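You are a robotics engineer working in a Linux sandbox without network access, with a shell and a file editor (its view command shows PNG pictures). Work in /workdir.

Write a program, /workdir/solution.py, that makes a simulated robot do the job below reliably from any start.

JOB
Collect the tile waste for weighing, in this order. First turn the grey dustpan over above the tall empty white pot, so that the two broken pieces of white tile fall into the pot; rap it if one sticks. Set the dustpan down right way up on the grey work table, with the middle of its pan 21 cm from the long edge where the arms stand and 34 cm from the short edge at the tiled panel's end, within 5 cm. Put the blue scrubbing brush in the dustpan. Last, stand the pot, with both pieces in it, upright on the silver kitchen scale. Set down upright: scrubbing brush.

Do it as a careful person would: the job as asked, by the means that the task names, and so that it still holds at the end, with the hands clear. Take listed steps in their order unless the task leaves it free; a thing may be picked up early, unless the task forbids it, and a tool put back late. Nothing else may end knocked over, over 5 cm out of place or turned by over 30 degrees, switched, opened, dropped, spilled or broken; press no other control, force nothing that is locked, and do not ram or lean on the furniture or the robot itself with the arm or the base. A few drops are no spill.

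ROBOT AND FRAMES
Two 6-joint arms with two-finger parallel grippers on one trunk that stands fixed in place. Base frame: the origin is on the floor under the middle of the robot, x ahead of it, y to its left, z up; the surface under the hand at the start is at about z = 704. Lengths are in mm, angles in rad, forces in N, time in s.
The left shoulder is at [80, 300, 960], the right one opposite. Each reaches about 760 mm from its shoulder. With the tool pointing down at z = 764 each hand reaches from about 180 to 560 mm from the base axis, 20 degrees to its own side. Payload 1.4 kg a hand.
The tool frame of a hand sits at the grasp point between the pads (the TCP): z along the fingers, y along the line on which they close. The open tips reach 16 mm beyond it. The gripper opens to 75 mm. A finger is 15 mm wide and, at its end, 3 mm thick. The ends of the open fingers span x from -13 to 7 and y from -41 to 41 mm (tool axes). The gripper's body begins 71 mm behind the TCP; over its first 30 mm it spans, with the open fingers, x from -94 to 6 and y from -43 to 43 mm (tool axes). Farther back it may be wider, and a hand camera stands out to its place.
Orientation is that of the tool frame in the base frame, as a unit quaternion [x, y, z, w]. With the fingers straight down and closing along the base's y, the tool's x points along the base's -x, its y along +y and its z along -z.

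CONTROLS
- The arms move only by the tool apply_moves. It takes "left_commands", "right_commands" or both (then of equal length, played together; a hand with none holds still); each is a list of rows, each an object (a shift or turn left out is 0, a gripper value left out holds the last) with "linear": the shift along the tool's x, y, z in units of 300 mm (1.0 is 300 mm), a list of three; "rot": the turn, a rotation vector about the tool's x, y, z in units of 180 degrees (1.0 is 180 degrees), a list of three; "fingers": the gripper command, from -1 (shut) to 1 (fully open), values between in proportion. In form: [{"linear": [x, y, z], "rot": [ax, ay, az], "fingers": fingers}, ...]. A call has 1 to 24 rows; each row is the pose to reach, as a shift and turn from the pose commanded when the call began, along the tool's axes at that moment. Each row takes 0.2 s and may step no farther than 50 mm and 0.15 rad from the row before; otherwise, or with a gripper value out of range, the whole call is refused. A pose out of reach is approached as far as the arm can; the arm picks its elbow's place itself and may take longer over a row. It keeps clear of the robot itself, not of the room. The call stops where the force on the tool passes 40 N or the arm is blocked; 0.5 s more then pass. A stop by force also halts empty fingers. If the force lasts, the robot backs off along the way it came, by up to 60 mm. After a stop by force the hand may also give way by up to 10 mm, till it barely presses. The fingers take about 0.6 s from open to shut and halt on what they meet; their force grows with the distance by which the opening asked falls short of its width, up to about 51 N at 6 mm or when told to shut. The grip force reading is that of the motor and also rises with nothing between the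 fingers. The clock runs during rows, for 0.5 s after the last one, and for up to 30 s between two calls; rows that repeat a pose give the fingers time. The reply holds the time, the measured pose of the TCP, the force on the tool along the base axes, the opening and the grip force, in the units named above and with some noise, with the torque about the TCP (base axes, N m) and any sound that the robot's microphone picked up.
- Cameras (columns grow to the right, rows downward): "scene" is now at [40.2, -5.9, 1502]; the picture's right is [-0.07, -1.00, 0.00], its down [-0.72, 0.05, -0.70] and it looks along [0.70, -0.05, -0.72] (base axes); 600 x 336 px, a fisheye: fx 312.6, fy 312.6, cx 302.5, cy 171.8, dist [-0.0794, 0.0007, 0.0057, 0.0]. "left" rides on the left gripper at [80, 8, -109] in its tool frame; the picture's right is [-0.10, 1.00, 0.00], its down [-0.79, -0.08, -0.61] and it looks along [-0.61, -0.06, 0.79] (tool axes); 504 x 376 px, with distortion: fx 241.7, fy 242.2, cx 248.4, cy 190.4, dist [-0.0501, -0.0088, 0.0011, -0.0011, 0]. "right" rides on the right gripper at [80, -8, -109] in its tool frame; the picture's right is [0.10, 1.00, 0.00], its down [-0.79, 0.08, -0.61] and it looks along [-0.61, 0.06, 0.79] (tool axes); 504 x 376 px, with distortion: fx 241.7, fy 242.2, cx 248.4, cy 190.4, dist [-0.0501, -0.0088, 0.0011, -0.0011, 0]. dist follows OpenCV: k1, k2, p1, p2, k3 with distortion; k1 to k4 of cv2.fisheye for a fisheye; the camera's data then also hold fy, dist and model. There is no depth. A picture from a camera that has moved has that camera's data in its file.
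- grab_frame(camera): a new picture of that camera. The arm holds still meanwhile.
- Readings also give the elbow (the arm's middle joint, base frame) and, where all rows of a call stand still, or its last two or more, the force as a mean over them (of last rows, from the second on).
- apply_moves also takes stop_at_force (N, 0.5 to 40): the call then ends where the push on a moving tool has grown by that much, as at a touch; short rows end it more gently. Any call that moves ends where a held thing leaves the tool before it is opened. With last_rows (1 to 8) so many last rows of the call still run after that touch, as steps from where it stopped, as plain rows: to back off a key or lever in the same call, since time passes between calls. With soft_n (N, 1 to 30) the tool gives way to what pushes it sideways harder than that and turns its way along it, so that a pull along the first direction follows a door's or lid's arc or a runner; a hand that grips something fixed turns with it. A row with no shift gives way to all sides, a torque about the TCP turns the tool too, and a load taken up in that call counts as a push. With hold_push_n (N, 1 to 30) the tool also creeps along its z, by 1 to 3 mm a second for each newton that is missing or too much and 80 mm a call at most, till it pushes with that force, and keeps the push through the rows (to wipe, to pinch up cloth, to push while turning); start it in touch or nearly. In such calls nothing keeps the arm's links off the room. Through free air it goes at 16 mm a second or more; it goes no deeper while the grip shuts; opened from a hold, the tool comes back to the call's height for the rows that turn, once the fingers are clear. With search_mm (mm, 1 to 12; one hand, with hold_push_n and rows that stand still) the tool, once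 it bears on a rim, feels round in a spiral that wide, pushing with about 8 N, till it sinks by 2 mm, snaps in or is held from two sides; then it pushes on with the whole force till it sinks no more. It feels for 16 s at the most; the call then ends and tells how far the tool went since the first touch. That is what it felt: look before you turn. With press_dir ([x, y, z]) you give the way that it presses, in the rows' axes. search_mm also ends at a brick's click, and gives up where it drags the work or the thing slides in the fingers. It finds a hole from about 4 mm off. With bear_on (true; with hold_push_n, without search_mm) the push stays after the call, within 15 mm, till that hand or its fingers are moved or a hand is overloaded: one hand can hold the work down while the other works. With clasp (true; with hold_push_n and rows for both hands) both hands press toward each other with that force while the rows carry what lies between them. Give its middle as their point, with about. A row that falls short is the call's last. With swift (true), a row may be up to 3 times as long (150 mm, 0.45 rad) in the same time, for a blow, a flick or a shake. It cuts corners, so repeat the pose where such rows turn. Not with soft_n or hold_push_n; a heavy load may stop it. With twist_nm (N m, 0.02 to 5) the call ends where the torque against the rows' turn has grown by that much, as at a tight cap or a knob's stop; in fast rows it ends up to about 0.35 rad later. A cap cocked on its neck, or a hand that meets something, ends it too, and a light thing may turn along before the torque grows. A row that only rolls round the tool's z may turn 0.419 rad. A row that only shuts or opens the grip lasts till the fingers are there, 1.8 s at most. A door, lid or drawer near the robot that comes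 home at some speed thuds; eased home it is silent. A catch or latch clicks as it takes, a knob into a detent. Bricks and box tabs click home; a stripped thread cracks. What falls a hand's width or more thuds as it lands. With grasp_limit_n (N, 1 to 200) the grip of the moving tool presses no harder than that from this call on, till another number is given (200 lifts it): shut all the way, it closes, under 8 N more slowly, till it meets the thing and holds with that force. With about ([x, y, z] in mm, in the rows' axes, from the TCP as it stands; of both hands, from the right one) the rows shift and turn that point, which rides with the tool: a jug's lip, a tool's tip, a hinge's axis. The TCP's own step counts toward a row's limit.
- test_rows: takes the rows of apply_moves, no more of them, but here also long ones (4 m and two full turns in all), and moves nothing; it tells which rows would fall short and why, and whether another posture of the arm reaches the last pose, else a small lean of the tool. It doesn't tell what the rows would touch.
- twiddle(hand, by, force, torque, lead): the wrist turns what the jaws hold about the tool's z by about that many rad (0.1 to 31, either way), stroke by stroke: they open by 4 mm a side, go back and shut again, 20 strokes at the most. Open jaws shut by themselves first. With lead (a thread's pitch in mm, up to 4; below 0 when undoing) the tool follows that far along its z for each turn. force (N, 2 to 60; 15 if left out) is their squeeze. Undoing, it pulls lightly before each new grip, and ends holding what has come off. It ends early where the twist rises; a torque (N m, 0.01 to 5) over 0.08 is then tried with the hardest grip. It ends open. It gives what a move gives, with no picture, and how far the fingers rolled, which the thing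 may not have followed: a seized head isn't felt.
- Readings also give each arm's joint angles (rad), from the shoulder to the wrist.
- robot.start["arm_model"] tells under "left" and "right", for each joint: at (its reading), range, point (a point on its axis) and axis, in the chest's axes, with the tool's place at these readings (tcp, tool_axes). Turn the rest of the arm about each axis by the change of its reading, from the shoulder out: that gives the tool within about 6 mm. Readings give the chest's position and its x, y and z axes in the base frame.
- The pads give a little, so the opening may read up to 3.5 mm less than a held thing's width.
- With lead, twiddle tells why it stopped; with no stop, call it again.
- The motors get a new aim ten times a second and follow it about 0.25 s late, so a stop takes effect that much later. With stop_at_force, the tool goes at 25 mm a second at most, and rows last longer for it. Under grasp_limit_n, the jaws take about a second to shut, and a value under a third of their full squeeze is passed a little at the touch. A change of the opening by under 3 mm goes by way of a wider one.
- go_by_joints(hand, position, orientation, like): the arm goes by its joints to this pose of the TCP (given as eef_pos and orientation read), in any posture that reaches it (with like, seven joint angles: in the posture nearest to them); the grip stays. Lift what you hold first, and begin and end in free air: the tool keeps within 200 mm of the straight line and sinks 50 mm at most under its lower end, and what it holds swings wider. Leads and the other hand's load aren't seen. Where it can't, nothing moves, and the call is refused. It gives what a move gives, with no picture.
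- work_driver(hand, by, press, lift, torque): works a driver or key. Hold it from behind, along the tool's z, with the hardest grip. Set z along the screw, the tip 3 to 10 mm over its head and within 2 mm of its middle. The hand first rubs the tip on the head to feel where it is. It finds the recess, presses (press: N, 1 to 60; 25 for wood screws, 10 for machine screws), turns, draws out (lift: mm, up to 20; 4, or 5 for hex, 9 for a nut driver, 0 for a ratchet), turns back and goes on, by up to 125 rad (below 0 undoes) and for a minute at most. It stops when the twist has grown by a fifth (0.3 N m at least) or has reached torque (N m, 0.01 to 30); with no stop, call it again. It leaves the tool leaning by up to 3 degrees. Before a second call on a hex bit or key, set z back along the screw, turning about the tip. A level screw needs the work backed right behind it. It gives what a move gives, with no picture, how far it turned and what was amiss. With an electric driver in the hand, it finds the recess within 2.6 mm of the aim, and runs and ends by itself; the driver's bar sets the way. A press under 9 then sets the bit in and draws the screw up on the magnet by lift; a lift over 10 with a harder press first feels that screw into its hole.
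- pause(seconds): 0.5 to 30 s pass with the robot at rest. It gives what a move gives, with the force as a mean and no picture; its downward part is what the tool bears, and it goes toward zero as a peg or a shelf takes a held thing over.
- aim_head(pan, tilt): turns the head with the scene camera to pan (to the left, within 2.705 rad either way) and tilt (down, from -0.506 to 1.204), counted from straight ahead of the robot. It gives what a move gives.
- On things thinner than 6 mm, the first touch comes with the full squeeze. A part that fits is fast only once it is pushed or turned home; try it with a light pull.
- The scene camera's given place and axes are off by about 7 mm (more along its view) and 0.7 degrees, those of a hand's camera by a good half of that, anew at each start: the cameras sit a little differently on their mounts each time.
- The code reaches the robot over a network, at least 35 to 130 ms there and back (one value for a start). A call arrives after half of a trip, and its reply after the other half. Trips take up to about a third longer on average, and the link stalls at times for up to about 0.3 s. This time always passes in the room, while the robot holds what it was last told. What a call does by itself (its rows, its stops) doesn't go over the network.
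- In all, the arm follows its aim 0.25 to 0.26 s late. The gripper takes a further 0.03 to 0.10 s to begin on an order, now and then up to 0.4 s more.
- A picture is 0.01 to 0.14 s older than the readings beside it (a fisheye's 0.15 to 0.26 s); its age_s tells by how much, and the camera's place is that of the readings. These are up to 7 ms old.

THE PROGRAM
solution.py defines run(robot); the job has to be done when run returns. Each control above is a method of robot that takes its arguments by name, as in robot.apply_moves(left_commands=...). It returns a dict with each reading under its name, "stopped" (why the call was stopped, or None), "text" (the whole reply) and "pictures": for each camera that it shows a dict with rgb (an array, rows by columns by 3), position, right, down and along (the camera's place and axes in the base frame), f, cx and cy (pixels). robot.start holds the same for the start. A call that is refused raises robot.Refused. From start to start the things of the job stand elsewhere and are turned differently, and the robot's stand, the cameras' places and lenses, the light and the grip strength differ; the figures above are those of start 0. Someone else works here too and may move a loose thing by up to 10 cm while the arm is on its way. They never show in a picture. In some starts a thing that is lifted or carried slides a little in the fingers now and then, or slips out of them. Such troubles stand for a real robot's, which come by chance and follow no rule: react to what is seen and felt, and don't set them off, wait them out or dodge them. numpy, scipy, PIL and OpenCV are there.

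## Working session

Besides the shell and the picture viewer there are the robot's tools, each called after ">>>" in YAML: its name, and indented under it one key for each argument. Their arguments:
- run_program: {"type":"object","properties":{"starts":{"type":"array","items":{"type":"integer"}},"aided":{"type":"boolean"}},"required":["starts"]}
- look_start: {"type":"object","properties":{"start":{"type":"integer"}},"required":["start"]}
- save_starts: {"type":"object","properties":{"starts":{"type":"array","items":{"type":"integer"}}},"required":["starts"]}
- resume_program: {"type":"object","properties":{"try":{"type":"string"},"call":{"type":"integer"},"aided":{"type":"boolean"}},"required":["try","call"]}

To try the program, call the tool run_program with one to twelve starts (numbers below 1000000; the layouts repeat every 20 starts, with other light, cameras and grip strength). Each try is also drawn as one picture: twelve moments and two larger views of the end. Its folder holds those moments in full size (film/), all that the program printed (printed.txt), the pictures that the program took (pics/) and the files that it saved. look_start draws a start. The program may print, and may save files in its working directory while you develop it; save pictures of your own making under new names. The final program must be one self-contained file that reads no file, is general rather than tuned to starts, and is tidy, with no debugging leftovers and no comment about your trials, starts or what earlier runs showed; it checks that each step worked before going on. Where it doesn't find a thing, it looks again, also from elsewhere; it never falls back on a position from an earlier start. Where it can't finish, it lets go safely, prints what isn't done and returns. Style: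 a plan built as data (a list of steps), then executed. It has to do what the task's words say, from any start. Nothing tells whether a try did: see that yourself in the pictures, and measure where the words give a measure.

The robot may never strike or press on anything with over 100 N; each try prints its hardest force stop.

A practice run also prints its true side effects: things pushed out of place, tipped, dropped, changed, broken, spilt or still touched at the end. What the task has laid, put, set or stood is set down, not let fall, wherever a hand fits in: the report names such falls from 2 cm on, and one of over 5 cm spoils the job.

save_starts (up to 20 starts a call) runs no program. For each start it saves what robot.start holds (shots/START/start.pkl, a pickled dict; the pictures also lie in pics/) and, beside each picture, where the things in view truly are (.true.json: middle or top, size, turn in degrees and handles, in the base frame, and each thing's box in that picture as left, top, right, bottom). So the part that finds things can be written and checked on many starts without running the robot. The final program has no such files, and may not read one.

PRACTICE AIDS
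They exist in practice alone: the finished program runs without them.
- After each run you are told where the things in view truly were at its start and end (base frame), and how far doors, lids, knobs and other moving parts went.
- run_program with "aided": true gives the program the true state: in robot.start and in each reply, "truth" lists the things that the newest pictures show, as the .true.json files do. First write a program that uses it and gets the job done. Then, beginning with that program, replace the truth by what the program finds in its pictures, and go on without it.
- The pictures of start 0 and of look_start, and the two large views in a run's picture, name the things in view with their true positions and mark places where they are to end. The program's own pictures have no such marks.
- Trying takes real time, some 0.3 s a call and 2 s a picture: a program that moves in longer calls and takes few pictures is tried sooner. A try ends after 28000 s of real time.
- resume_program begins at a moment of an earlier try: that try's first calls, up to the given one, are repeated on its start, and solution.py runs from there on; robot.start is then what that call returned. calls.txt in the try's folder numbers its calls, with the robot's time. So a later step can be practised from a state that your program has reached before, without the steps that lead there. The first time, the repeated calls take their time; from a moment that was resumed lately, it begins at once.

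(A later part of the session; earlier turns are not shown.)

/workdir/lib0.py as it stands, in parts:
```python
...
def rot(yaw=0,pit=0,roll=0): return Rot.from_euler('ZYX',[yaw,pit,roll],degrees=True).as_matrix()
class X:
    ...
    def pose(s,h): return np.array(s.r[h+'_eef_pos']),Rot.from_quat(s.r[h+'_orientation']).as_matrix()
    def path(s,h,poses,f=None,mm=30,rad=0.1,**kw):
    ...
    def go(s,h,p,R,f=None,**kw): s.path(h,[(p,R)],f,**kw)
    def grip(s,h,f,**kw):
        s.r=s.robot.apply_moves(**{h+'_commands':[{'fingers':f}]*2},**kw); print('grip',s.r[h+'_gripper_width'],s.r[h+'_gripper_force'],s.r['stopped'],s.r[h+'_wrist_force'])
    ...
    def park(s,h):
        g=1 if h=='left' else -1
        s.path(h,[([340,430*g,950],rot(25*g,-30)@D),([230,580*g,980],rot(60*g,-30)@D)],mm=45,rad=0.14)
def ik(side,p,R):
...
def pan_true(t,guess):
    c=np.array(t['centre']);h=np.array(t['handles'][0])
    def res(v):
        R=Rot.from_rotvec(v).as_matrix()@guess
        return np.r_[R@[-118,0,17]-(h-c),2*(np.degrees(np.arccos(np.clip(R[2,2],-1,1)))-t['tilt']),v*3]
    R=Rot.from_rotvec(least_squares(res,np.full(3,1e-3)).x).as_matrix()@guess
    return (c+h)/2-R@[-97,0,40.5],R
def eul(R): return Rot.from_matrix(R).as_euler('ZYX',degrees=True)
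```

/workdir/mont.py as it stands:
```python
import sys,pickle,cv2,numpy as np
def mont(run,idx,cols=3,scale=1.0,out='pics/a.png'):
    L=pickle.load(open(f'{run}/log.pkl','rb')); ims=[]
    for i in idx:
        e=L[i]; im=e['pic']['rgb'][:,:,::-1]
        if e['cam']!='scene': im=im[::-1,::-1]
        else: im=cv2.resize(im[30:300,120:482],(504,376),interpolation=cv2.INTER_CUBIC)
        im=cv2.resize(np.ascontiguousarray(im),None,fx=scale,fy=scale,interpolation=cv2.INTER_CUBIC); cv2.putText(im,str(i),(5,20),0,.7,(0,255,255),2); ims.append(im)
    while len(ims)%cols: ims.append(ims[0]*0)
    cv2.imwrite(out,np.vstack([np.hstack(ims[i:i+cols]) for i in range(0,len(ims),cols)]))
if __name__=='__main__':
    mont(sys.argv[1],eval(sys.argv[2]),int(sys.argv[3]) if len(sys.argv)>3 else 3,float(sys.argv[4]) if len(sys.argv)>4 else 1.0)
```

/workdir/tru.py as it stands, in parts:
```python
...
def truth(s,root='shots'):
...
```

```bash
cd /workdir; for R in $(ls -d runs/* | tail -2); do echo $R; grep RES $R/printed.txt; done
```

```text
runs/007_start0
RES -45 -108 47 grasp at [-112.1   -4.1   44.6] tool in pan [  1.  -44.7  -0.7] lifted [  2.8 -46.4  -3.8] [-111.2   -4.5   46.5] later [  2.7 -46.3  -3.8] 22.1
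RES -45 -108 40 grasp at [-107.4   -3.7   41. ] tool in pan [  1.  -45.2  -0. ] lifted [  2.2 -47.7  -3.1] [-106.5   -4.9   42.9] later [  2.3 -47.9  -3.2] 21.5
RES -45 -108 32 grasp at [-107.1   -3.2   32.8] tool in pan [  0.7 -45.   -0.4] lifted [ -0.2 -55.4  -0.7] [-105.7   -4.5   33.7] later [ -0.1 -55.4  -0.9] 21.6
RES -30 -108 47 grasp at [-109.6   -3.4   49.9] tool in pan [  0.5 -29.5  -0.6] lifted [  1.6 -30.7  -2.3] [-108.2   -4.7   52.3] later [  1.6 -30.6  -2.3] 21.8
RES -30 -108 38 grasp at [-105.8   -3.5   39.4] tool in pan [  0.2 -30.6  -0.3] lifted [  1.4 -32.8  -2.5] [-104.6   -4.9   42.3] later [  1.2 -32.8  -2.3] 21.6
RES -30 -108 30 grasp at [-108.    -3.4   30.4] tool in pan [  0.7 -30.3   0. ] lifted [ -1.5 -51.2   0.7] [-106.2   -4.7   28.5] later [ -1.5 -51.2   0.9] 21.4
RES -45 -125 47 grasp at [-124.4   -3.8   51.4] tool in pan [  1.6 -45.7  -1.5] lifted [  2.7 -48.1  -3.7] [-123.9   -4.9   54.3] later [  2.6 -48.1  -3.8] 21.9
RES -45 -102 52 grasp at [-103.3   -3.4   51.6] tool in pan [  1.3 -44.6  -0.3] lifted [  0.6 -45.9  -1.6] [-102.7   -4.7   54.4] later [  1.1 -45.9  -1.5] 21.8
runs/007_start3
RES -45 -108 47 grasp at [-111.1   -9.9   45.4] tool in pan [ -2.1 -45.    1. ] lifted [ -2.5 -48.5   2.4] [-110.7  -10.7   48.7] later [ -3.6 -49.5   3.2] 21.6
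RES -45 -108 40 grasp at [-106.1   -9.9   51.6] tool in pan [ -1.9 -45.8   1. ] lifted [ -4.  -46.4   3.6] [-105.7  -10.8   54.8] later [ -3.5 -46.4   3.6] 21.7
RES -45 -108 32 grasp at [-112.7  -10.5   30.3] tool in pan [  1.3 -44.8  -0.2] lifted [ -1.7 -48.    2.4] [-111.8   -9.9   34. ] later [ -1.3 -48.5   1.8] 20.9
RES -30 -108 47 grasp at [-111.1   -9.6   45.5] tool in pan [ -3.8 -29.4   0.4] lifted [ -2.2 -30.3  -1.5] [-109.9  -10.6   49.9] later [ -4.2 -30.2   1.9] 21.7
RES -30 -108 38 grasp at [-107.9   -9.8   41.7] tool in pan [ -1.7 -30.3  -0.1] lifted [ -3.9 -45.9   2. ] [-109.6  -10.7   42.5] later [ -4.  -46.1   2.2] 21.5
RES -30 -108 30 grasp at [-107.9   -9.2   33.8] tool in pan [ -2.7 -30.2  -0.6] lifted [ -3.3 -47.9   0.9] [-108.   -10.6   33. ] later [ -3.3 -48.1   1. ] 21.0
RES -45 -125 47 grasp at [-125.7   -8.7   59.2] tool in pan [ -0.9 -46.3   0.1] lifted [  0.1 -47.2  -0.8] [-125.3   -9.    62.8] later [ -1.3 -47.6   0.9] 21.6
RES -45 -102 52 grasp at [-105.9   -7.9   52.6] tool in pan [ -2.1 -44.4   1. ] lifted [  0.2 -45.   -2.1] [-105.2   -8.4   57.4] later [  0.2 -45.   -2.1] 21.4
```

```bash
cd /workdir; cat >> lib0.py <<'E'
def settle(s,h,p,R,tol=2.5,deg=1.2,n=3):
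    for k in range(n):
        p1,R1=s.pose(h)
        if np.linalg.norm(p1-p)<tol and np.degrees(Rot.from_matrix(R1@R.T).magnitude())<deg: return
        s.go(h,p,R,mm=15,rad=0.06)
E
cat > e.py <<'E'
import builtins
def print(*a):
    builtins.print(*a,file=open('full.txt','a'))
    if str(a[0]).startswith('#'): builtins.print(*a)
def run(robot):
    s=X(robot); S=('dustpan','tri','quad','mixing pot','scrubbing brush','kitchen scale')
    def pic(c,tag):
        t=s.pic(c,S); s.log[-1]['tag']=tag; return t
    last={}
    def watch(tag):
        for n in ('dustpan','mixing pot','scrubbing brush','kitchen scale','rubber mallet','tiling sponge'):
            if n in s.truth:
                c=np.array(s.truth[n]['centre'])
                if n in last and np.linalg.norm(c-last[n])>8 and n!=held[0]: print('# MOVED',tag,n,c-last[n],s.truth[n].get('yaw'))
                last[n]=c
    held=[None]
    s.r=robot.aim_head(pan=0,tilt=1.1); s.park('right'); s.park('left'); pic('scene','survey'); watch('survey')
    strip=np.array(s.truth['work table front strip top']['top'])
    def pan():
        o,Rp=pan_true(s.truth['dustpan'],rot(s.truth['dustpan']['yaw'])); o[2]=704
        return o,rot(s.truth['dustpan']['yaw'])
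    G=np.array([-105,0,51.])
    for k in range(3):
        o,Rp=pan()
        s.go('left',o+Rp@(G+[-30,0,100]),Rp@rot(0,-15)@D,0.6,mm=45,rad=0.14); pic('left','pan_hover'); watch('pan hover')
        if np.linalg.norm(pan()[0]-o)>8: continue
        s.go('left',o+Rp@(G+[-10,0,45]),Rp@rot(0,-45)@D); pic('left','pan_pre'); watch('pan pre')
        if np.linalg.norm(pan()[0]-o)<8: break
    Rg=Rp@rot(0,-45)@D
    s.go('left',o+Rp@G,Rg,mm=15); settle(s,'left',o+Rp@G,Rg); pic('left','pan_at'); watch('pan at')
    s.grip('left',-1); held[0]='dustpan'
    p,R=s.pose('left'); pg=p
    s.go('left',p+Rp@[15,0,60],Rp@rot(0,-14)@Rp.T@R,mm=10)
    s.go('left',p+[0,0,160],Rp@rot(0,-8)@Rp.T@R,mm=25); pic('left','pan_lift'); watch('lift')
    def inhand(tag):
        p1,R1=s.pose('left'); o1,Rq=pan_true(s.truth['dustpan'],R1@RG[0].T)
        print('# inhand',tag,eul(Rq.T@R1@D),Rq.T@(p1-o1),s.r['left_gripper_width'])
        RG[0]=Rq.T@R1
        return Rq.T@(p1-o1),Rq.T@R1
    RG=[rot(0,-45)@D]
    G,Rg=inhand('lift')
    P=np.array([118,-118,12.])
    keys=[(-8,0,55),(-3,30,45),(5,65,35),(15,72,15),(22,75,5),(28,77,0),(35,80,-3),(40,95,5),(45,110,10),(48,128,15)]
    def poses(y):
        pot=np.array(s.truth['mixing pot']['centre']); pot[2]=834
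        return [(pot+[0,0,h]+rot(y,th,ph)@(G-P),rot(y,th,ph)@Rg) for th,ph,h in keys]
    pot=s.truth['mixing pot']['centre']
    az=np.degrees(np.arctan2(pot[1]-300,pot[0]-60))
    y=az+max(np.arange(-60,10,2),key=lambda y:min(ik(1,p,R)[1] for p,R in poses(az+y)))
    print('# yaw',y-az,min(ik(1,p,R)[1] for p,R in poses(y)))
    for k in range(len(keys)):
        p,R=poses(y)[k]
        s.go('left',p,R,rad=0.1 if k<1 else 0.06 if k<3 else 0.03)
        if k in (0,2):
            pic('left',f'pour{k}'); watch('pour'); G,Rg=inhand(k); settle(s,'left',*poses(y)[k],tol=5,deg=2,n=2)
        if k in (4,6,9): pic('left',f'pour{k}')
    inhand('end')
    s.path('left',[(p+[0,0,35],R) for p,R in poses(y)[::-1][1:]],mm=40,rad=0.13); pic('scene','after_pour'); watch('after pour')
    print('# pot',s.truth['mixing pot']['centre'],'tri',s.truth['tri']['centre'],'quad',s.truth['quad']['centre'])
    goal=strip+[65,270,0]
    s.go('left',goal+G+[0,0,150],Rg,mm=40); s.go('left',goal+G+[0,0,25],Rg,mm=20); pic('left','pan_down'); G,Rg=inhand('down')
    s.go('left',goal+G+[-8,0,-18],rot(0,3)@Rg,mm=10); settle(s,'left',goal+G,Rg,n=2)
    s.grip('left',0.3); p,R=s.pose('left'); s.go('left',p+[-10,0,50],R,mm=20); pic('left','pan_placed'); watch('x'); held[0]=None
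    print('# pan placed',s.truth['dustpan']['centre'],s.truth['dustpan']['yaw'],goal)
    def brush():
        b=s.truth['scrubbing brush']; c=np.array(b['handles'][0])+[0,0,2]
        opts=[(rot(b['yaw']+f,a)@D,a) for f in (0,180) for a in (0,-10,-20,10)]
        R,a=max(opts,key=lambda o:min(0.25,ik(1,c,o[0])[1],ik(1,c+[0,0,70],o[0])[1])-abs(o[1])*0.002)
        return c,R,a
    p,R=s.pose('left'); s.go('left',p+[0,0,80],rot(0,-20)@D,0.8,mm=40)
    for k in range(3):
        c,R,a=brush(); s.go('left',c+[0,0,75],R,mm=40,rad=0.14); pic('left','brush_hover'); watch('brush hover')
        if np.linalg.norm(brush()[0]-c)<8: break
    s.go('left',c+[0,0,30],R,mm=20); pic('left','brush_pre'); watch('brush pre')
    s.go('left',c,R,mm=15); settle(s,'left',c,R); pic('left','brush_at'); watch('brush at'); s.grip('left',-1); held[0]='scrubbing brush'
    s.go('left',c+[0,0,75],R,mm=15); pic('left','brush_lift')
    def bh(tag):
        p,R=s.pose('left'); b=s.truth['scrubbing brush']; print('# brush',tag,R.T@(np.array(b['handles'][0])-p),b['tilt'],s.r['left_gripper_width'])
    bh('lift')
    o,Rp=pan(); t=o+[0,0,83]; R2=Rp@rot(-90,a)@D
    s.path('left',[(c+[0,0,75],R),((c+t)/2+[-30,0,75],rot(eul(R@D)[0]/2-45,a)@D),(t+[0,0,65],R2)],mm=30,rad=0.12); pic('left','brush_over'); bh('over'); watch('brush over')
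    s.go('left',t+[0,0,-8],R2,mm=12); s.grip('left',0.6); s.go('left',t+[0,0,70],R2,mm=20); pic('left','brush_placed'); watch('x'); held[0]=None
    s.go('left',[400,350,930],rot(0,-25)@D,mm=45,rad=0.14); s.park('left'); pic('scene','brush_done'); watch('brush done')
    def potg():
        c=np.array(s.truth['mixing pot']['centre']); c[2]=822
        az=np.degrees(np.arctan2(c[1]+300,c[0]-60)); y=az-8
        return c+rot(y)@[0,-64,0],y
    for k in range(3):
        c,y=potg(); R=rot(y,-20)@D
        s.go('right',c+rot(y)@[0,30,110],rot(y,-12)@D,0.5,mm=45,rad=0.14); pic('right','pot_hover'); watch('pot hover')
        if np.linalg.norm(potg()[0]-c)>8: continue
        s.go('right',c+[0,0,50],R,mm=25); pic('right','pot_pre'); watch('pot pre')
        if np.linalg.norm(potg()[0]-c)<8: break
    s.go('right',c,R,mm=15); settle(s,'right',c,R); pic('right','pot_at'); watch('pot at'); s.grip('right',-1); held[0]='mixing pot'
    s.go('right',c+[0,0,55],R,mm=12); settle(s,'right',c+[0,0,50],R,n=1); pic('right','pot_lift')
    def ph(tag):
        p,R=s.pose('right'); b=s.truth['mixing pot']; print('# pot',tag,R.T@(np.array(b['centre'])-p),b['tilt'],s.r['right_gripper_width'])
    ph('lift')
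    t=np.array(s.truth['kitchen scale pan top']['top'])+[0,0,118]; y2=np.degrees(np.arctan2(t[1]+300,t[0]-60))-8
    t=t+rot(y2)@[0,-64,0]; R2=rot(y2,-20)@D
    s.go('right',t+[0,0,32],R2,mm=25); pic('right','pot_over'); ph('over'); pic('scene','pot_over'); watch('pot over')
    s.go('right',t+[0,0,-12],R2,mm=10); settle(s,'right',t,R2,n=1); s.grip('right',0.3); p,R=s.pose('right'); s.go('right',p+[0,0,70],R,mm=20); pic('right','pot_placed')
    s.park('right'); pic('scene','end')
    pickle.dump(s.log,open('log.pkl','wb'))
    print('# end',[(n,s.truth[n]['centre'],s.truth[n]['tilt']) for n in S],s.truth['kitchen scale pan top']['top'])
E
cat lib0.py e.py > solution.py
```

```text
(no output)
```

>>> run_program:
  starts: [0]
  aided: true

```text
start 0: the program ran to its end; ended at 106 s after 85 calls; force stops 0; side effects: none; picture: runs/008_start0/film.png
truly, at the start (base frame, mm): dustpan middle [442.0, 205.0, 736.0], turned 0.0 degrees; mixing pot middle [442.0, -35.0, 769.0], turned -3.0 degrees; broken tile piece middle [550.0, 162.0, 714.0], turned -90.0 degrees; broken tile piece middle [462.0, 170.0, 711.0], turned -90.0 degrees; work table front strip top [380.0, -20.0, 704.0], turned -90.0 degrees; scrubbing brush middle [342.0, 474.0, 746.0], turned -160.0 degrees; dustpan top [480.0, 205.0, 709.0], turned 0.0 degrees; kitchen scale pan top [398.0, -265.0, 722.0], turned -90.0 degrees; kitchen scale middle [380.0, -265.0, 713.0], turned -90.0 degrees; kitchen scale tare button middle [294.0, -320.0, 723.0], slid to -0.0 (shut 0.0, open 2.0); rubber mallet middle [600.0, -175.0, 733.0], turned -87.0 degrees; tiling sponge middle [630.0, 475.0, 727.0]; notched spreader middle [600.0, -574.0, 739.0], turned -86.0 degrees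; suction lifter middle [380.0, -690.0, 760.0], turned -90.0 degrees
truly, at the end (base frame, mm): dustpan middle [407.0, 251.0, 736.0], turned 0.0 degrees; mixing pot middle [404.0, -263.0, 787.0], turned -32.0 degrees; broken tile piece middle [414.0, -253.0, 730.0], turned 145.0 degrees; broken tile piece middle [393.0, -264.0, 737.0], turned -10.0 degrees; work table front strip top [380.0, -20.0, 704.0], turned -90.0 degrees; scrubbing brush middle [447.0, 264.0, 750.0], turned 89.0 degrees; dustpan top [445.0, 251.0, 709.0], turned 0.0 degrees; lifter lever middle [359.0, -690.0, 766.0], turned to 48.0 degrees (shut 48.0, open 0.0); suction lifter middle [380.0, -690.0, 760.0], turned -90.0 degrees; grout float middle [380.0, -870.0, 739.0], turned -98.0 degrees
truly, parts that move: kitchen scale tare button slides from 0 (shut) to 2 (open) mm: -0 at the start, -0 to -0 on the way, -0 at the end; lifter lever turns from 48 (shut) to 0 (open) degrees: 48 at the start, 48 to 48 on the way, 48 at the end
# inhand lift [  3.2 -46.9  -4. ] [-101.7   -4.    54.8] 21.5
# yaw 2.0 0.3402312146573756
# inhand 0 [ -0.1 -47.2  -1.1] [-100.7   -2.4   55.8] 21.5
# inhand 2 [  4.1 -46.1  -3.5] [-103.9   -0.    53.3] 21.5
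# inhand end [  4.2 -46.3  -2. ] [-109.     2.8   49.2] 21.5
# pot [449.0, -38.0, 769.0] tri [453.0, -24.0, 712.0] quad [439.0, -44.0, 719.0]
# inhand down [  1.8 -46.7  -2.9] [-103.    -3.7   52.8] 21.5
# pan placed [407.0, 251.0, 736.0] 0.0 [445. 250. 704.]
# brush lift [-0.4 -4.4  4. ] 1 25.4
# brush over [2.1 1.3 3.4] 1 25.4
# pot lift [18.3 65.  52.7] 4 4.1
# pot over [18.8 60.5 50.2] 2 4.1
# end [('dustpan', [407.0, 251.0, 736.0], 0), ('tri', [414.0, -253.0, 730.0], 180), ('quad', [393.0, -264.0, 737.0], 180), ('mixing pot', [404.0, -263.0, 787.0], 0), ('scrubbing brush', [447.0, 264.0, 750.0], 0), ('kitchen scale', [380.0, -265.0, 713.0], 0)] [398.0, -265.0, 722.0]
```

```bash
cd /workdir; R=$(ls -d runs/* | tail -1); python3 -c "
import pickle
print([(i,e['tag']) for i,e in enumerate(pickle.load(open('$R/log.pkl','rb')))])"; python3 mont.py $R "[5,6,7,8,9,10,13,15,17,20,22,25]" 4 0.9
```

```text
[(0, 'survey'), (1, 'pan_hover'), (2, 'pan_pre'), (3, 'pan_at'), (4, 'pan_lift'), (5, 'pour0'), (6, 'pour2'), (7, 'pour4'), (8, 'pour6'), (9, 'pour9'), (10, 'after_pour'), (11, 'pan_down'), (12, 'pan_placed'), (13, 'brush_hover'), (14, 'brush_pre'), (15, 'brush_at'), (16, 'brush_lift'), (17, 'brush_over'), (18, 'brush_placed'), (19, 'brush_done'), (20, 'pot_hover'), (21, 'pot_pre'), (22, 'pot_at'), (23, 'pot_lift'), (24, 'pot_over'), (25, 'pot_over'), (26, 'pot_placed'), (27, 'end')]
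```

View /workdir/pics/a.png

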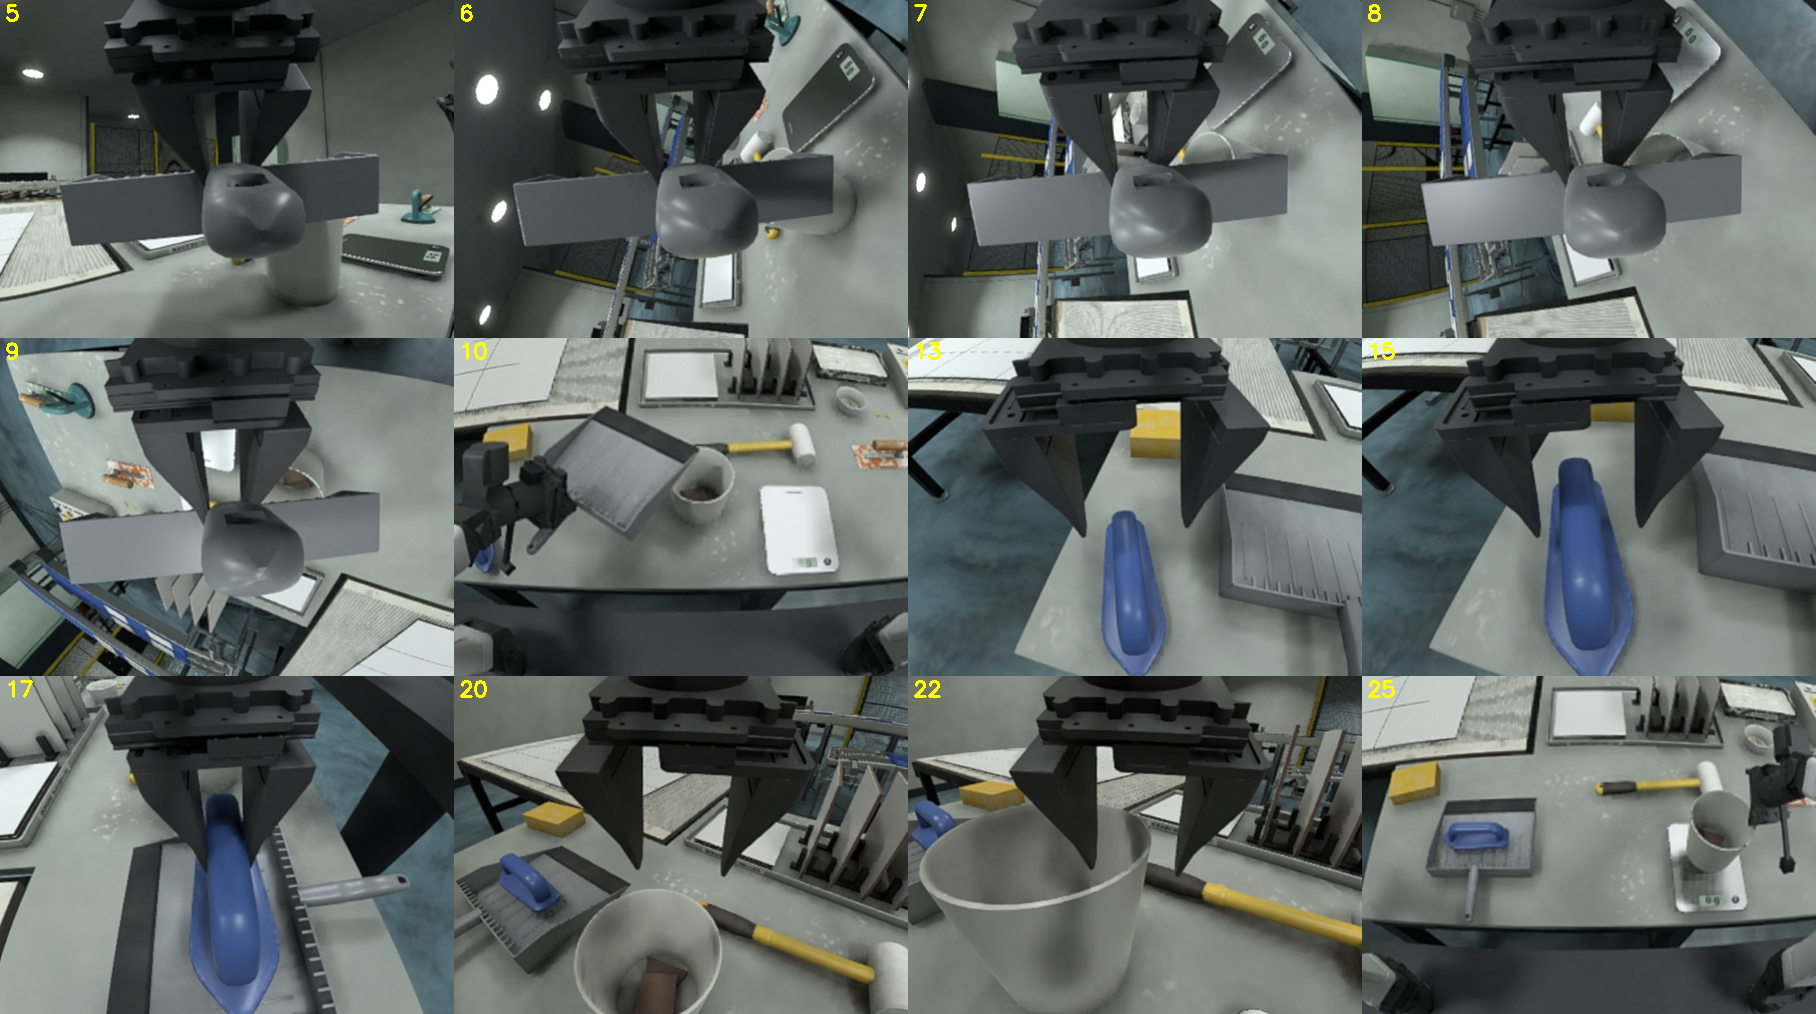

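```bash
cd /workdir; python3 - <<'E'
s=open('e.py').read()
s=s.replace("""        if k in (4,6,9): pic('left',f'pour{k}')""","""        if k in (0,1,2): pic('scene',f'spour{k}')
        if k in (6,): pic('left',f'pour{k}')""")
s=s.replace("    inhand('end')\n","")
s=s.replace("""        print('# inhand',tag,eul(Rq.T@R1@D),Rq.T@(p1-o1),s.r['left_gripper_width'])""","""        print('# inhand' if abs(eul(Rq.T@R1@D)[1]+46)>4 or abs((Rq.T@(p1-o1))[0]+105)>9 else '',tag,eul(Rq.T@R1@D),Rq.T@(p1-o1),s.r['left_gripper_width'])""")
s=s.replace("print('# yaw'","print('yaw'").replace("print('# pan placed'","print('pan placed'").replace("print('# end'","print('end'").replace("print('# pot',s.truth","print('pot',s.truth")
s=s.replace("print('# brush',tag","print('# brush' if b['tilt']>4 or s.r['left_gripper_width']<15 else 'brush',tag").replace("print('# pot',tag","print('# pot' if b['tilt']>7 or s.r['right_gripper_width']<1.5 else 'pot',tag")
s=s.replace("pic('left','pan_lift'); watch","pic('left','pan_lift'); pic('scene','pan_lift'); watch")
open('e.py','w').write(s)
E
cat lib0.py e.py > solution.py
```

```text
(no output)
```

>>> run_program:
  starts: [1,2,3,5,8,13,14,19]
  aided: true

```text
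start 1: the program ran to its end; ended at 114 s after 90 calls; force stops 0; side effects: none; picture: runs/009_start1/film.png
truly, at the start (base frame, mm): dustpan middle [542.0, 70.0, 736.0], turned 0.0 degrees; mixing pot middle [516.0, -196.0, 769.0], turned -126.0 degrees; broken tile piece middle [650.0, 27.0, 714.0], turned -90.0 degrees; broken tile piece middle [562.0, 35.0, 711.0], turned -90.0 degrees; work table front strip top [480.0, -70.0, 704.0], turned -90.0 degrees; scrubbing brush middle [520.0, 443.0, 746.0], turned 116.0 degrees; dustpan top [580.0, 70.0, 709.0], turned 0.0 degrees; kitchen scale pan top [498.0, -400.0, 722.0], turned -90.0 degrees; kitchen scale middle [480.0, -400.0, 713.0], turned -90.0 degrees; kitchen scale tare button middle [394.0, -455.0, 723.0], slid to -0.0 (shut 0.0, open 2.0); rubber mallet middle [700.0, -310.0, 733.0], turned -87.0 degrees; tiling sponge middle [730.0, 425.0, 727.0]
truly, at the end (base frame, mm): dustpan middle [510.0, 203.0, 736.0], turned 1.0 degrees; mixing pot middle [508.0, -405.0, 787.0], turned -130.0 degrees; work table front strip top [480.0, -70.0, 704.0], turned -90.0 degrees; scrubbing brush middle [551.0, 198.0, 750.0], turned -86.0 degrees; dustpan top [548.0, 204.0, 709.0], turned 1.0 degrees; kitchen scale pan top [498.0, -400.0, 722.0], turned -90.0 degrees; kitchen scale tare button middle [394.0, -455.0, 723.0], slid to -0.0 (shut 0.0, open 2.0); lifter lever middle [459.0, -740.0, 766.0], turned to 48.0 degrees (shut 48.0, open 0.0); suction lifter middle [480.0, -740.0, 760.0], turned -90.0 degrees; kitchen scale middle [480.0, -400.0, 713.0], turned -90.0 degrees
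truly, parts that move: kitchen scale tare button slides from 0 (shut) to 2 (open) mm: -0 at the start, -0 to -0 on the way, -0 at the end; lifter lever turns from 48 (shut) to 0 (open) degrees: 48 at the start, 48 to 48 on the way, 48 at the end
# MOVED after pour mixing pot [ 9. -9.  0.] -107.0
# MOVED x mixing pot [35. 46.  0.] -99.0
# brush over [ 3.8 -2.6  3.5] 6 25.4

start 2: the program ran to its end; ended at 103 s after 87 calls; force stops 0; side effects: none; picture: runs/009_start2/film.png
truly, at the start (base frame, mm): dustpan middle [442.0, 148.0, 736.0], turned 0.0 degrees; mixing pot middle [438.0, -151.0, 769.0], turned 176.0 degrees; broken tile piece middle [550.0, 105.0, 714.0], turned -90.0 degrees; broken tile piece middle [462.0, 113.0, 711.0], turned -90.0 degrees; work table front strip top [380.0, -70.0, 704.0], turned -90.0 degrees; scrubbing brush middle [320.0, 444.0, 746.0], turned -31.0 degrees; dustpan top [480.0, 148.0, 709.0], turned 0.0 degrees; kitchen scale pan top [398.0, -322.0, 722.0], turned -90.0 degrees; kitchen scale middle [380.0, -322.0, 713.0], turned -90.0 degrees; kitchen scale tare button middle [294.0, -377.0, 723.0], slid to -0.0 (shut 0.0, open 2.0); rubber mallet middle [600.0, -232.0, 733.0], turned -87.0 degrees; tiling sponge middle [630.0, 425.0, 727.0]; notched spreader middle [600.0, -624.0, 739.0], turned -86.0 degrees
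truly, at the end (base frame, mm): dustpan middle [404.0, 176.0, 736.0], turned -2.0 degrees; mixing pot middle [411.0, -325.0, 787.0], turned 152.0 degrees; broken tile piece middle [422.0, -343.0, 764.0], turned -40.0 degrees; work table front strip top [380.0, -70.0, 704.0], turned -90.0 degrees; scrubbing brush middle [479.0, 140.0, 750.0], turned -73.0 degrees; dustpan top [442.0, 175.0, 709.0], turned -2.0 degrees; lifter lever middle [359.0, -740.0, 766.0], turned to 48.0 degrees (shut 48.0, open 0.0); suction lifter middle [380.0, -740.0, 760.0], turned -90.0 degrees; kitchen scale middle [380.0, -322.0, 713.0], turned -90.0 degrees
truly, parts that move: kitchen scale tare button slides from 0 (shut) to 2 (open) mm: -0 at the start, -0 to -0 on the way, -0 at the end; lifter lever turns from 48 (shut) to 0 (open) degrees: 48 at the start, 48 to 48 on the way, 48 at the end
# MOVED after pour mixing pot [10.  0.  0.] -178.0
# MOVED brush pre scrubbing brush [ 59. -23.   0.] -31.0
# MOVED x dustpan [ -6. -25.   0.] -2.0

start 3: the program ran to its end; ended at 107 s after 88 calls; force stops 0; side effects: none; picture: runs/009_start3/film.png
truly, at the start (base frame, mm): dustpan middle [542.0, 15.0, 736.0], turned 0.0 degrees; mixing pot middle [500.0, -222.0, 769.0], turned 32.0 degrees; broken tile piece middle [650.0, -28.0, 714.0], turned -90.0 degrees; broken tile piece middle [562.0, -20.0, 711.0], turned -90.0 degrees; work table front strip top [480.0, -120.0, 704.0], turned -90.0 degrees; scrubbing brush middle [478.0, 392.0, 746.0], turned -26.0 degrees; dustpan top [580.0, 15.0, 709.0], turned 0.0 degrees; kitchen scale pan top [498.0, -455.0, 722.0], turned -90.0 degrees; kitchen scale middle [480.0, -455.0, 713.0], turned -90.0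 degrees; kitchen scale tare button middle [394.0, -510.0, 723.0], slid to -0.0 (shut 0.0, open 2.0); tiling sponge middle [730.0, 375.0, 727.0]; rubber mallet middle [700.0, -365.0, 733.0], turned -87.0 degrees
truly, at the end (base frame, mm): dustpan middle [510.0, 151.0, 736.0], turned 0.0 degrees; mixing pot middle [508.0, -453.0, 787.0], turned -1.0 degrees; work table front strip top [480.0, -120.0, 704.0], turned -90.0 degrees; scrubbing brush middle [512.0, 167.0, 749.0], turned -84.0 degrees; dustpan top [548.0, 152.0, 709.0], turned 0.0 degrees; kitchen scale pan top [498.0, -455.0, 722.0], turned -90.0 degrees; kitchen scale tare button middle [394.0, -510.0, 723.0], slid to -0.0 (shut 0.0, open 2.0); kitchen scale middle [480.0, -455.0, 713.0], turned -90.0 degrees; lifter lever middle [459.0, -790.0, 766.0], turned to 48.0 degrees (shut 48.0, open 0.0); suction lifter middle [480.0, -790.0, 760.0], turned -90.0 degrees
truly, parts that move: kitchen scale tare button slides from 0 (shut) to 2 (open) mm: -0 at the start, -0 to -0 on the way, -0 at the end; lifter lever turns from 48 (shut) to 0 (open) degrees: 48 at the start, 48 to 48 on the way, 48 at the end
# inhand 0 [  3.9 -45.2  -6.2] [-91.4  -2.6  50.2] 22.0
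# MOVED after pour mixing pot [ 19. -28.   0.] 26.0
# brush over [ 17.  -20.4  20. ] 5 25.3

start 5: the program ran to its end; ended at 113 s after 89 calls; force stops 0; side effects: dustpan was dropped, not set down; picture: runs/009_start5/film.png
truly, at the start (base frame, mm): dustpan middle [442.0, 256.0, 736.0], turned 0.0 degrees; mixing pot middle [429.0, -19.0, 769.0], turned -42.0 degrees; broken tile piece middle [550.0, 213.0, 714.0], turned -90.0 degrees; broken tile piece middle [462.0, 221.0, 711.0], turned -90.0 degrees; work table front strip top [380.0, -20.0, 704.0], turned -90.0 degrees; scrubbing brush middle [503.0, 505.0, 746.0], turned 85.0 degrees; dustpan top [480.0, 256.0, 709.0], turned 0.0 degrees; kitchen scale pan top [398.0, -214.0, 722.0], turned -90.0 degrees; kitchen scale middle [380.0, -214.0, 713.0], turned -90.0 degrees; kitchen scale tare button middle [294.0, -269.0, 723.0], slid to -0.0 (shut 0.0, open 2.0); rubber mallet middle [600.0, -124.0, 733.0], turned -87.0 degrees; tiling sponge middle [630.0, 475.0, 727.0]; notched spreader middle [600.0, -574.0, 739.0], turned -86.0 degrees; suction lifter middle [380.0, -690.0, 760.0], turned -90.0 degrees
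truly, at the end (base frame, mm): dustpan middle [380.0, 169.0, 736.0], turned -49.0 degrees; mixing pot middle [409.0, -216.0, 787.0], turned -64.0 degrees; broken tile piece middle [427.0, 166.0, 711.0], turned -139.0 degrees; broken tile piece middle [380.0, 194.0, 711.0], turned -129.0 degrees; work table front strip top [380.0, -20.0, 704.0], turned -90.0 degrees; scrubbing brush middle [407.0, 126.0, 754.0], turned -140.0 degrees; dustpan top [405.0, 141.0, 709.0], turned -49.0 degrees; lifter lever middle [359.0, -690.0, 766.0], turned to 48.0 degrees (shut 48.0, open 0.0); suction lifter middle [380.0, -690.0, 760.0], turned -90.0 degrees; grout float middle [380.0, -870.0, 739.0], turned -98.0 degrees; notched spreader middle [600.0, -574.0, 739.0], turned -86.0 degrees
truly, parts that move: kitchen scale tare button slides from 0 (shut) to 2 (open) mm: -0 at the start, -0 to -0 on the way, -0 at the end; lifter lever turns from 48 (shut) to 0 (open) degrees: 48 at the start, 48 to 48 on the way, 48 at the end
# inhand lift [  6.4 -65.5  -4.4] [-104.6    3.5   52.6] 21.3
# inhand 0 [ 17.9 -80.7 -17.1] [-104.2    7.2   49.6] 21.4
# MOVED pour mixing pot [ 21. -53.   0.] -43.0
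# inhand 2 [-75.6 -26.9  81.1] [-20.9 -92.4 314.4] 0.0
# inhand down [-27.  -28.2  81.3] [  1.2  25.6 345.3] 0.0
# brush over [-1.5  4.2  9.8] 5 25.5

start 8: the program ran to its end; ended at 114 s after 91 calls; force stops 0; side effects: none; picture: runs/009_start8/film.png
truly, at the start (base frame, mm): dustpan middle [507.0, 50.0, 736.0], turned 0.0 degrees; mixing pot middle [448.0, -222.0, 769.0], turned 39.0 degrees; broken tile piece middle [615.0, 7.0, 714.0], turned -90.0 degrees; broken tile piece middle [527.0, 15.0, 711.0], turned -90.0 degrees; work table front strip top [480.0, -120.0, 704.0], turned -90.0 degrees; scrubbing brush middle [554.0, 377.0, 746.0], turned 155.0 degrees; dustpan top [545.0, 50.0, 709.0], turned 0.0 degrees; kitchen scale pan top [463.0, -420.0, 722.0], turned -90.0 degrees; kitchen scale middle [445.0, -420.0, 713.0], turned -90.0 degrees; kitchen scale tare button middle [359.0, -475.0, 723.0], slid to -0.0 (shut 0.0, open 2.0); rubber mallet middle [665.0, -330.0, 733.0], turned -87.0 degrees; tiling sponge middle [730.0, 375.0, 727.0]
truly, at the end (base frame, mm): dustpan middle [509.0, 153.0, 736.0], turned 0.0 degrees; mixing pot middle [474.0, -423.0, 787.0], turned 34.0 degrees; work table front strip top [480.0, -120.0, 704.0], turned -90.0 degrees; scrubbing brush middle [539.0, 172.0, 750.0], turned 91.0 degrees; dustpan top [547.0, 153.0, 709.0], turned 0.0 degrees; kitchen scale pan top [463.0, -420.0, 722.0], turned -90.0 degrees; kitchen scale tare button middle [359.0, -475.0, 723.0], slid to -0.0 (shut 0.0, open 2.0); kitchen scale middle [445.0, -420.0, 713.0], turned -90.0 degrees; lifter lever middle [459.0, -790.0, 766.0], turned to 48.0 degrees (shut 48.0, open 0.0); suction lifter middle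 [480.0, -790.0, 760.0], turned -90.0 degrees
truly, parts that move: kitchen scale tare button slides from 0 (shut) to 2 (open) mm: -0 at the start, -0 to -0 on the way, -0 at the end; lifter lever turns from 48 (shut) to 0 (open) degrees: 48 at the start, 48 to 48 on the way, 48 at the end
# inhand lift [  1.7 -52.2  -2.3] [-102.3   -6.5   55. ] 21.8
# inhand 0 [  2.5 -56.1  -2.6] [-95.8  -1.5  55. ] 21.8
# inhand 2 [  4.8 -60.   -3.9] [-102.6    8.1   55.1] 21.8
# MOVED after pour mixing pot [ 18. -22.   0.] 45.0
# inhand down [  0.2 -61.3   0.1] [-101.5   -4.8   49.5] 21.8
# MOVED x mixing pot [78. 58.  0.] 70.0

start 13: the program ran to its end; ended at 108 s after 89 calls; force stops 0; side effects: none; picture: runs/009_start13/film.png
truly, at the start (base frame, mm): dustpan middle [534.0, 100.0, 736.0], turned 0.0 degrees; mixing pot middle [526.0, -195.0, 769.0], turned -178.0 degrees; broken tile piece middle [642.0, 57.0, 714.0], turned -90.0 degrees; broken tile piece middle [554.0, 65.0, 711.0], turned -90.0 degrees; work table front strip top [430.0, -70.0, 704.0], turned -90.0 degrees; scrubbing brush middle [534.0, 446.0, 746.0], turned 87.0 degrees; dustpan top [572.0, 100.0, 709.0], turned 0.0 degrees; kitchen scale pan top [490.0, -370.0, 722.0], turned -90.0 degrees; kitchen scale middle [472.0, -370.0, 713.0], turned -90.0 degrees; kitchen scale tare button middle [386.0, -425.0, 723.0], slid to -0.0 (shut 0.0, open 2.0); rubber mallet middle [692.0, -280.0, 733.0], turned -87.0 degrees; tiling sponge middle [680.0, 425.0, 727.0]; notched spreader middle [650.0, -624.0, 739.0], turned -86.0 degrees
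truly, at the end (base frame, mm): dustpan middle [456.0, 201.0, 736.0], turned 0.0 degrees; mixing pot middle [495.0, -366.0, 787.0], turned 162.0 degrees; work table front strip top [430.0, -70.0, 704.0], turned -90.0 degrees; scrubbing brush middle [500.0, 211.0, 750.0], turned 85.0 degrees; dustpan top [494.0, 201.0, 709.0], turned 0.0 degrees; kitchen scale pan top [490.0, -370.0, 722.0], turned -90.0 degrees; kitchen scale tare button middle [386.0, -425.0, 723.0], slid to -0.0 (shut 0.0, open 2.0); lifter lever middle [409.0, -740.0, 766.0], turned to 48.0 degrees (shut 48.0, open 0.0); suction lifter middle [430.0, -740.0, 760.0], turned -90.0 degrees; kitchen scale middle [472.0, -370.0, 713.0], turned -90.0 degrees
truly, parts that move: kitchen scale tare button slides from 0 (shut) to 2 (open) mm: -0 at the start, -0 to -0 on the way, -0 at the end; lifter lever turns from 48 (shut) to 0 (open) degrees: 48 at the start, 48 to 48 on the way, 48 at the end
# inhand lift [  8.7 -50.   -6.8] [-107.4   -0.7   52.2] 21.7
# inhand 0 [  8.7 -50.4  -6.7] [-111.     1.2   52.2] 21.7
# inhand 2 [  9.1 -51.9  -8.3] [-110.8   -4.    48.6] 21.7
# MOVED after pour mixing pot [11.  6.  0.] -176.0
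# inhand down [  7.9 -50.8  -5.7] [-107.7    0.3   50.2] 21.7

start 14: the program ran to its end; ended at 109 s after 92 calls; force stops 4, the hardest at 40 N; side effects: none; picture: runs/009_start14/film.png
truly, at the start (base frame, mm): dustpan middle [542.0, 235.0, 736.0], turned 0.0 degrees; mixing pot middle [497.0, -44.0, 769.0], turned 37.0 degrees; broken tile piece middle [650.0, 192.0, 714.0], turned -90.0 degrees; broken tile piece middle [563.0, 200.0, 711.0], turned -90.0 degrees; work table front strip top [480.0, -20.0, 704.0], turned -90.0 degrees; scrubbing brush middle [456.0, 507.0, 746.0], turned 4.0 degrees; dustpan top [580.0, 235.0, 709.0], turned 0.0 degrees; kitchen scale pan top [498.0, -235.0, 722.0], turned -90.0 degrees; kitchen scale tare button middle [394.0, -290.0, 723.0], slid to -0.0 (shut 0.0, open 2.0); kitchen scale middle [480.0, -235.0, 713.0], turned -90.0 degrees; rubber mallet middle [700.0, -145.0, 733.0], turned -87.0 degrees; tiling sponge middle [730.0, 475.0, 727.0]; lifter lever middle [459.0, -690.0, 766.0], turned to 48.0 degrees (shut 48.0, open 0.0); suction lifter middle [480.0, -690.0, 760.0], turned -90.0 degrees; notched spreader middle [700.0, -574.0, 739.0], turned -86.0 degrees
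truly, at the end (base frame, mm): dustpan middle [509.0, 250.0, 736.0], turned 0.0 degrees; mixing pot middle [581.0, -19.0, 769.0], turned 68.0 degrees; work table front strip top [480.0, -20.0, 704.0], turned -90.0 degrees; scrubbing brush middle [548.0, 243.0, 750.0], turned -92.0 degrees; dustpan top [547.0, 250.0, 709.0], turned 0.0 degrees; kitchen scale pan top [498.0, -235.0, 722.0], turned -90.0 degrees; lifter lever middle [459.0, -690.0, 766.0], turned to 48.0 degrees (shut 48.0, open 0.0); suction lifter middle [480.0, -690.0, 760.0], turned -90.0 degrees
truly, parts that move: kitchen scale tare button slides from 0 (shut) to 2 (open) mm: -0 at the start, -0 to -0 on the way, -0 at the end; lifter lever turns from 48 (shut) to 0 (open) degrees: 48 at the start, 48 to 48 on the way, 48 at the end
# MOVED after pour mixing pot [13. -8.  0.] 38.0
# inhand down [  3.3 -50.3   0.5] [-104.7   -2.4   52.3] 21.8
# MOVED x mixing pot [70. 32.  0.] 67.0
# brush over [4.5 0.3 0.1] 5 25.0
# pot lift [-77.5  78.3  26.4] 0 0.0
# pot over [-31.5 272.2 133.2] 0 0.0

start 19: the program ran to its end; ended at 104 s after 86 calls; force stops 0; side effects: none; picture: runs/009_start19/film.png
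truly, at the start (base frame, mm): dustpan middle [410.0, 100.0, 736.0], turned 0.0 degrees; mixing pot middle [400.0, -128.0, 769.0], turned -98.0 degrees; broken tile piece middle [518.0, 57.0, 714.0], turned -90.0 degrees; broken tile piece middle [430.0, 65.0, 711.0], turned -90.0 degrees; work table front strip top [380.0, -70.0, 704.0], turned -90.0 degrees; scrubbing brush middle [326.0, 437.0, 746.0], turned -144.0 degrees; dustpan top [448.0, 100.0, 709.0], turned 0.0 degrees; kitchen scale pan top [366.0, -370.0, 722.0], turned -90.0 degrees; kitchen scale middle [348.0, -370.0, 713.0], turned -90.0 degrees; rubber mallet middle [568.0, -280.0, 733.0], turned -87.0 degrees; kitchen scale tare button middle [262.0, -425.0, 723.0], slid to -0.0 (shut 0.0, open 2.0); tiling sponge middle [630.0, 425.0, 727.0]; notched spreader middle [600.0, -624.0, 739.0], turned -86.0 degrees
truly, at the end (base frame, mm): dustpan middle [408.0, 202.0, 736.0], turned 1.0 degrees; mixing pot middle [376.0, -368.0, 787.0], turned -142.0 degrees; broken tile piece middle [404.0, -352.0, 754.0], turned 40.0 degrees; work table front strip top [380.0, -70.0, 704.0], turned -90.0 degrees; scrubbing brush middle [448.0, 217.0, 750.0], turned 93.0 degrees; dustpan top [446.0, 203.0, 709.0], turned 1.0 degrees; lifter lever middle [359.0, -740.0, 766.0], turned to 48.0 degrees (shut 48.0, open 0.0); suction lifter middle [380.0, -740.0, 760.0], turned -90.0 degrees; kitchen scale middle [348.0, -370.0, 713.0], turned -90.0 degrees; notched spreader middle [600.0, -624.0, 739.0], turned -86.0 degrees
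truly, parts that move: kitchen scale tare button slides from 0 (shut) to 2 (open) mm: -0 at the start, -0 to -0 on the way, -0 at the end; lifter lever turns from 48 (shut) to 0 (open) degrees: 48 at the start, 48 to 48 on the way, 48 at the end
# MOVED after pour mixing pot [ 13. -12.   0.] -101.0
```

```bash
cd /workdir; for s in 1 2 3 5 8 13 14 19; do echo $s $(grep '^grip' runs/009_start$s/full.txt | cut -c1-16 | tr '\n' ' '); done; grep -v '^    ' runs/009_start5/full.txt | cut -c1-190 | sed -n '3,18p'; cat runs/009_start5/printed.txt | tail -5 | cut -c1-300;  python3 mont.py runs/009_start5 "[3,4,5,6,7,8]" 3 0.9
```

```text
1 grip 21.9 57.8 N grip 48.7 0.1 No grip 25.4 57.9 N grip 59.8 0.0 No grip 4.9 57.8 No grip 48.4 0.1 No
2 grip 21.7 52.0 N grip 48.5 0.1 No grip 25.9 52.2 N grip 59.8 0.1 No grip 4.5 52.0 No grip 49.1 0.1 No
3 grip 21.9 52.0 N grip 48.6 0.1 No grip 25.3 51.7 N grip 59.6 0.0 No grip 2.4 52.4 No grip 49.1 0.0 No
5 grip 21.3 57.2 N grip 48.5 0.1 No grip 25.5 56.6 N grip 60.3 0.0 No grip 4.1 57.4 No grip 48.3 0.1 No
8 grip 21.8 51.9 N grip 48.8 0.2 No grip 25.6 52.3 N grip 59.4 0.0 No grip 4.6 52.0 No grip 48.4 0.1 No
13 grip 21.8 60.3 N grip 48.5 0.1 No grip 25.4 59.8 N grip 60.4 0.1 No grip 4.1 59.8 No grip 48.4 0.1 No
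14 grip 21.8 50.4 N grip 48.7 0.0 No grip 25.0 50.1 N grip 60.2 0.0 No grip 0.0 33.8 No grip 49.0 0.0 No
19 grip 22.0 49.8 N grip 48.8 0.0 No grip 25.5 50.5 N grip 59.5 0.1 No grip 4.5 49.8 No grip 48.9 0.1 No
left to [345. 256. 855.] err [-3.8  1.2 -0.7] [ 0.   0.2 -0.3] None t 9.3 F [-3.8, 1.2, -0.2] [0.06, 0.08, -0.06] w 60.1 []
left to [365. 256. 800.] err [ 6.7 -1.8  2.5] [-0.6 -0.2  0.2] None t 11.4 F [0.5, 0.6, 2.9] [-0.06, 0.08, -0.04] w 60.1 []
left to [375. 256. 755.] err [-1.7 -0.2 -0.2] [ 0.2 -0.  -0.2] None t 13.1 F [-0.4, -0.4, 3.3] [0.01, 0.12, -0.02] w 60.1 []
grip 21.3 57.2 None [-0.1, -0.2, 3.8]
left to [388.6 257.7 814.3] err [-23.9   2.7 -27.3] [ 1.1  7.3 -0.3] None t 16.4 F [1.4, -0.4, -8.4] [0.03, 0.35, 0.02] w 21.4 []
left to [373.6 257.7 914.3] err [-14.2   4.5  -6.2] [ 0.6  0.4 -0.4] None t 18.1 F [-0.2, -0.5, -7.3] [0.05, 0.23, 0.02] w 21.3 []
# inhand lift [  6.4 -65.5  -4.4] [-104.6    3.5   52.6] 21.3
yaw -6.0 0.15630053811723998
left to [363.  229.  898.2] err [11.4 -3.9 11.5] [-2.  -1.4  2.1] None t 20.9 F [-1.0, -0.4, 0.1] [0.29, 0.36, 0.05] w 21.4 []
# inhand 0 [ 17.9 -80.7 -17.1] [-104.2    7.2   49.6] 21.4
left to [366.2 231.  895.3] err [14.8 -6.3 26.3] [9.4 5.5 2.1] stopped in row 1 (left hand): the held thing left the tool; the commanded pose is now the measured one t 21.8 F [-0.7, 0.5, -2.
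left to [366.2 231.  895.3] err [ 5.4 -1.9  5.5] [2.4 2.2 0.7] None t 23.2 F [1.2, -0.1, 5.8] [0.01, 0.27, 0.09] w 0.0 ['left hand out of reach, approached as far as the arm can: row 4 (row 
left to [360.2 154.8 962.4] err [-3.8  1.1  0.5] [ 0.  -0.9 -0.5] None t 25.7 F [0.9, 0.5, -4.3] [-0.08, -0.05, -0.06] w 0.0 []
left to [ 320.    94.2 1017.2] err [1.5 1.1 1.1] [-0.4 -0.1  0.1] None t 28.6 F [-0.7, 2.3, -1.7] [-0.06, -0.03, -0.04] w 0.0 []
# MOVED pour mixing pot [ 21. -53.   0.] -43.0
# inhand 2 [-75.6 -26.9  81.1] [-20.9 -92.4 314.4] 0.0
# inhand 0 [ 17.9 -80.7 -17.1] [-104.2    7.2   49.6] 21.4
# MOVED pour mixing pot [ 21. -53.   0.] -43.0
# inhand 2 [-75.6 -26.9  81.1] [-20.9 -92.4 314.4] 0.0
# inhand down [-27.  -28.2  81.3] [  1.2  25.6 345.3] 0.0
# brush over [-1.5  4.2  9.8] 5 25.5
```

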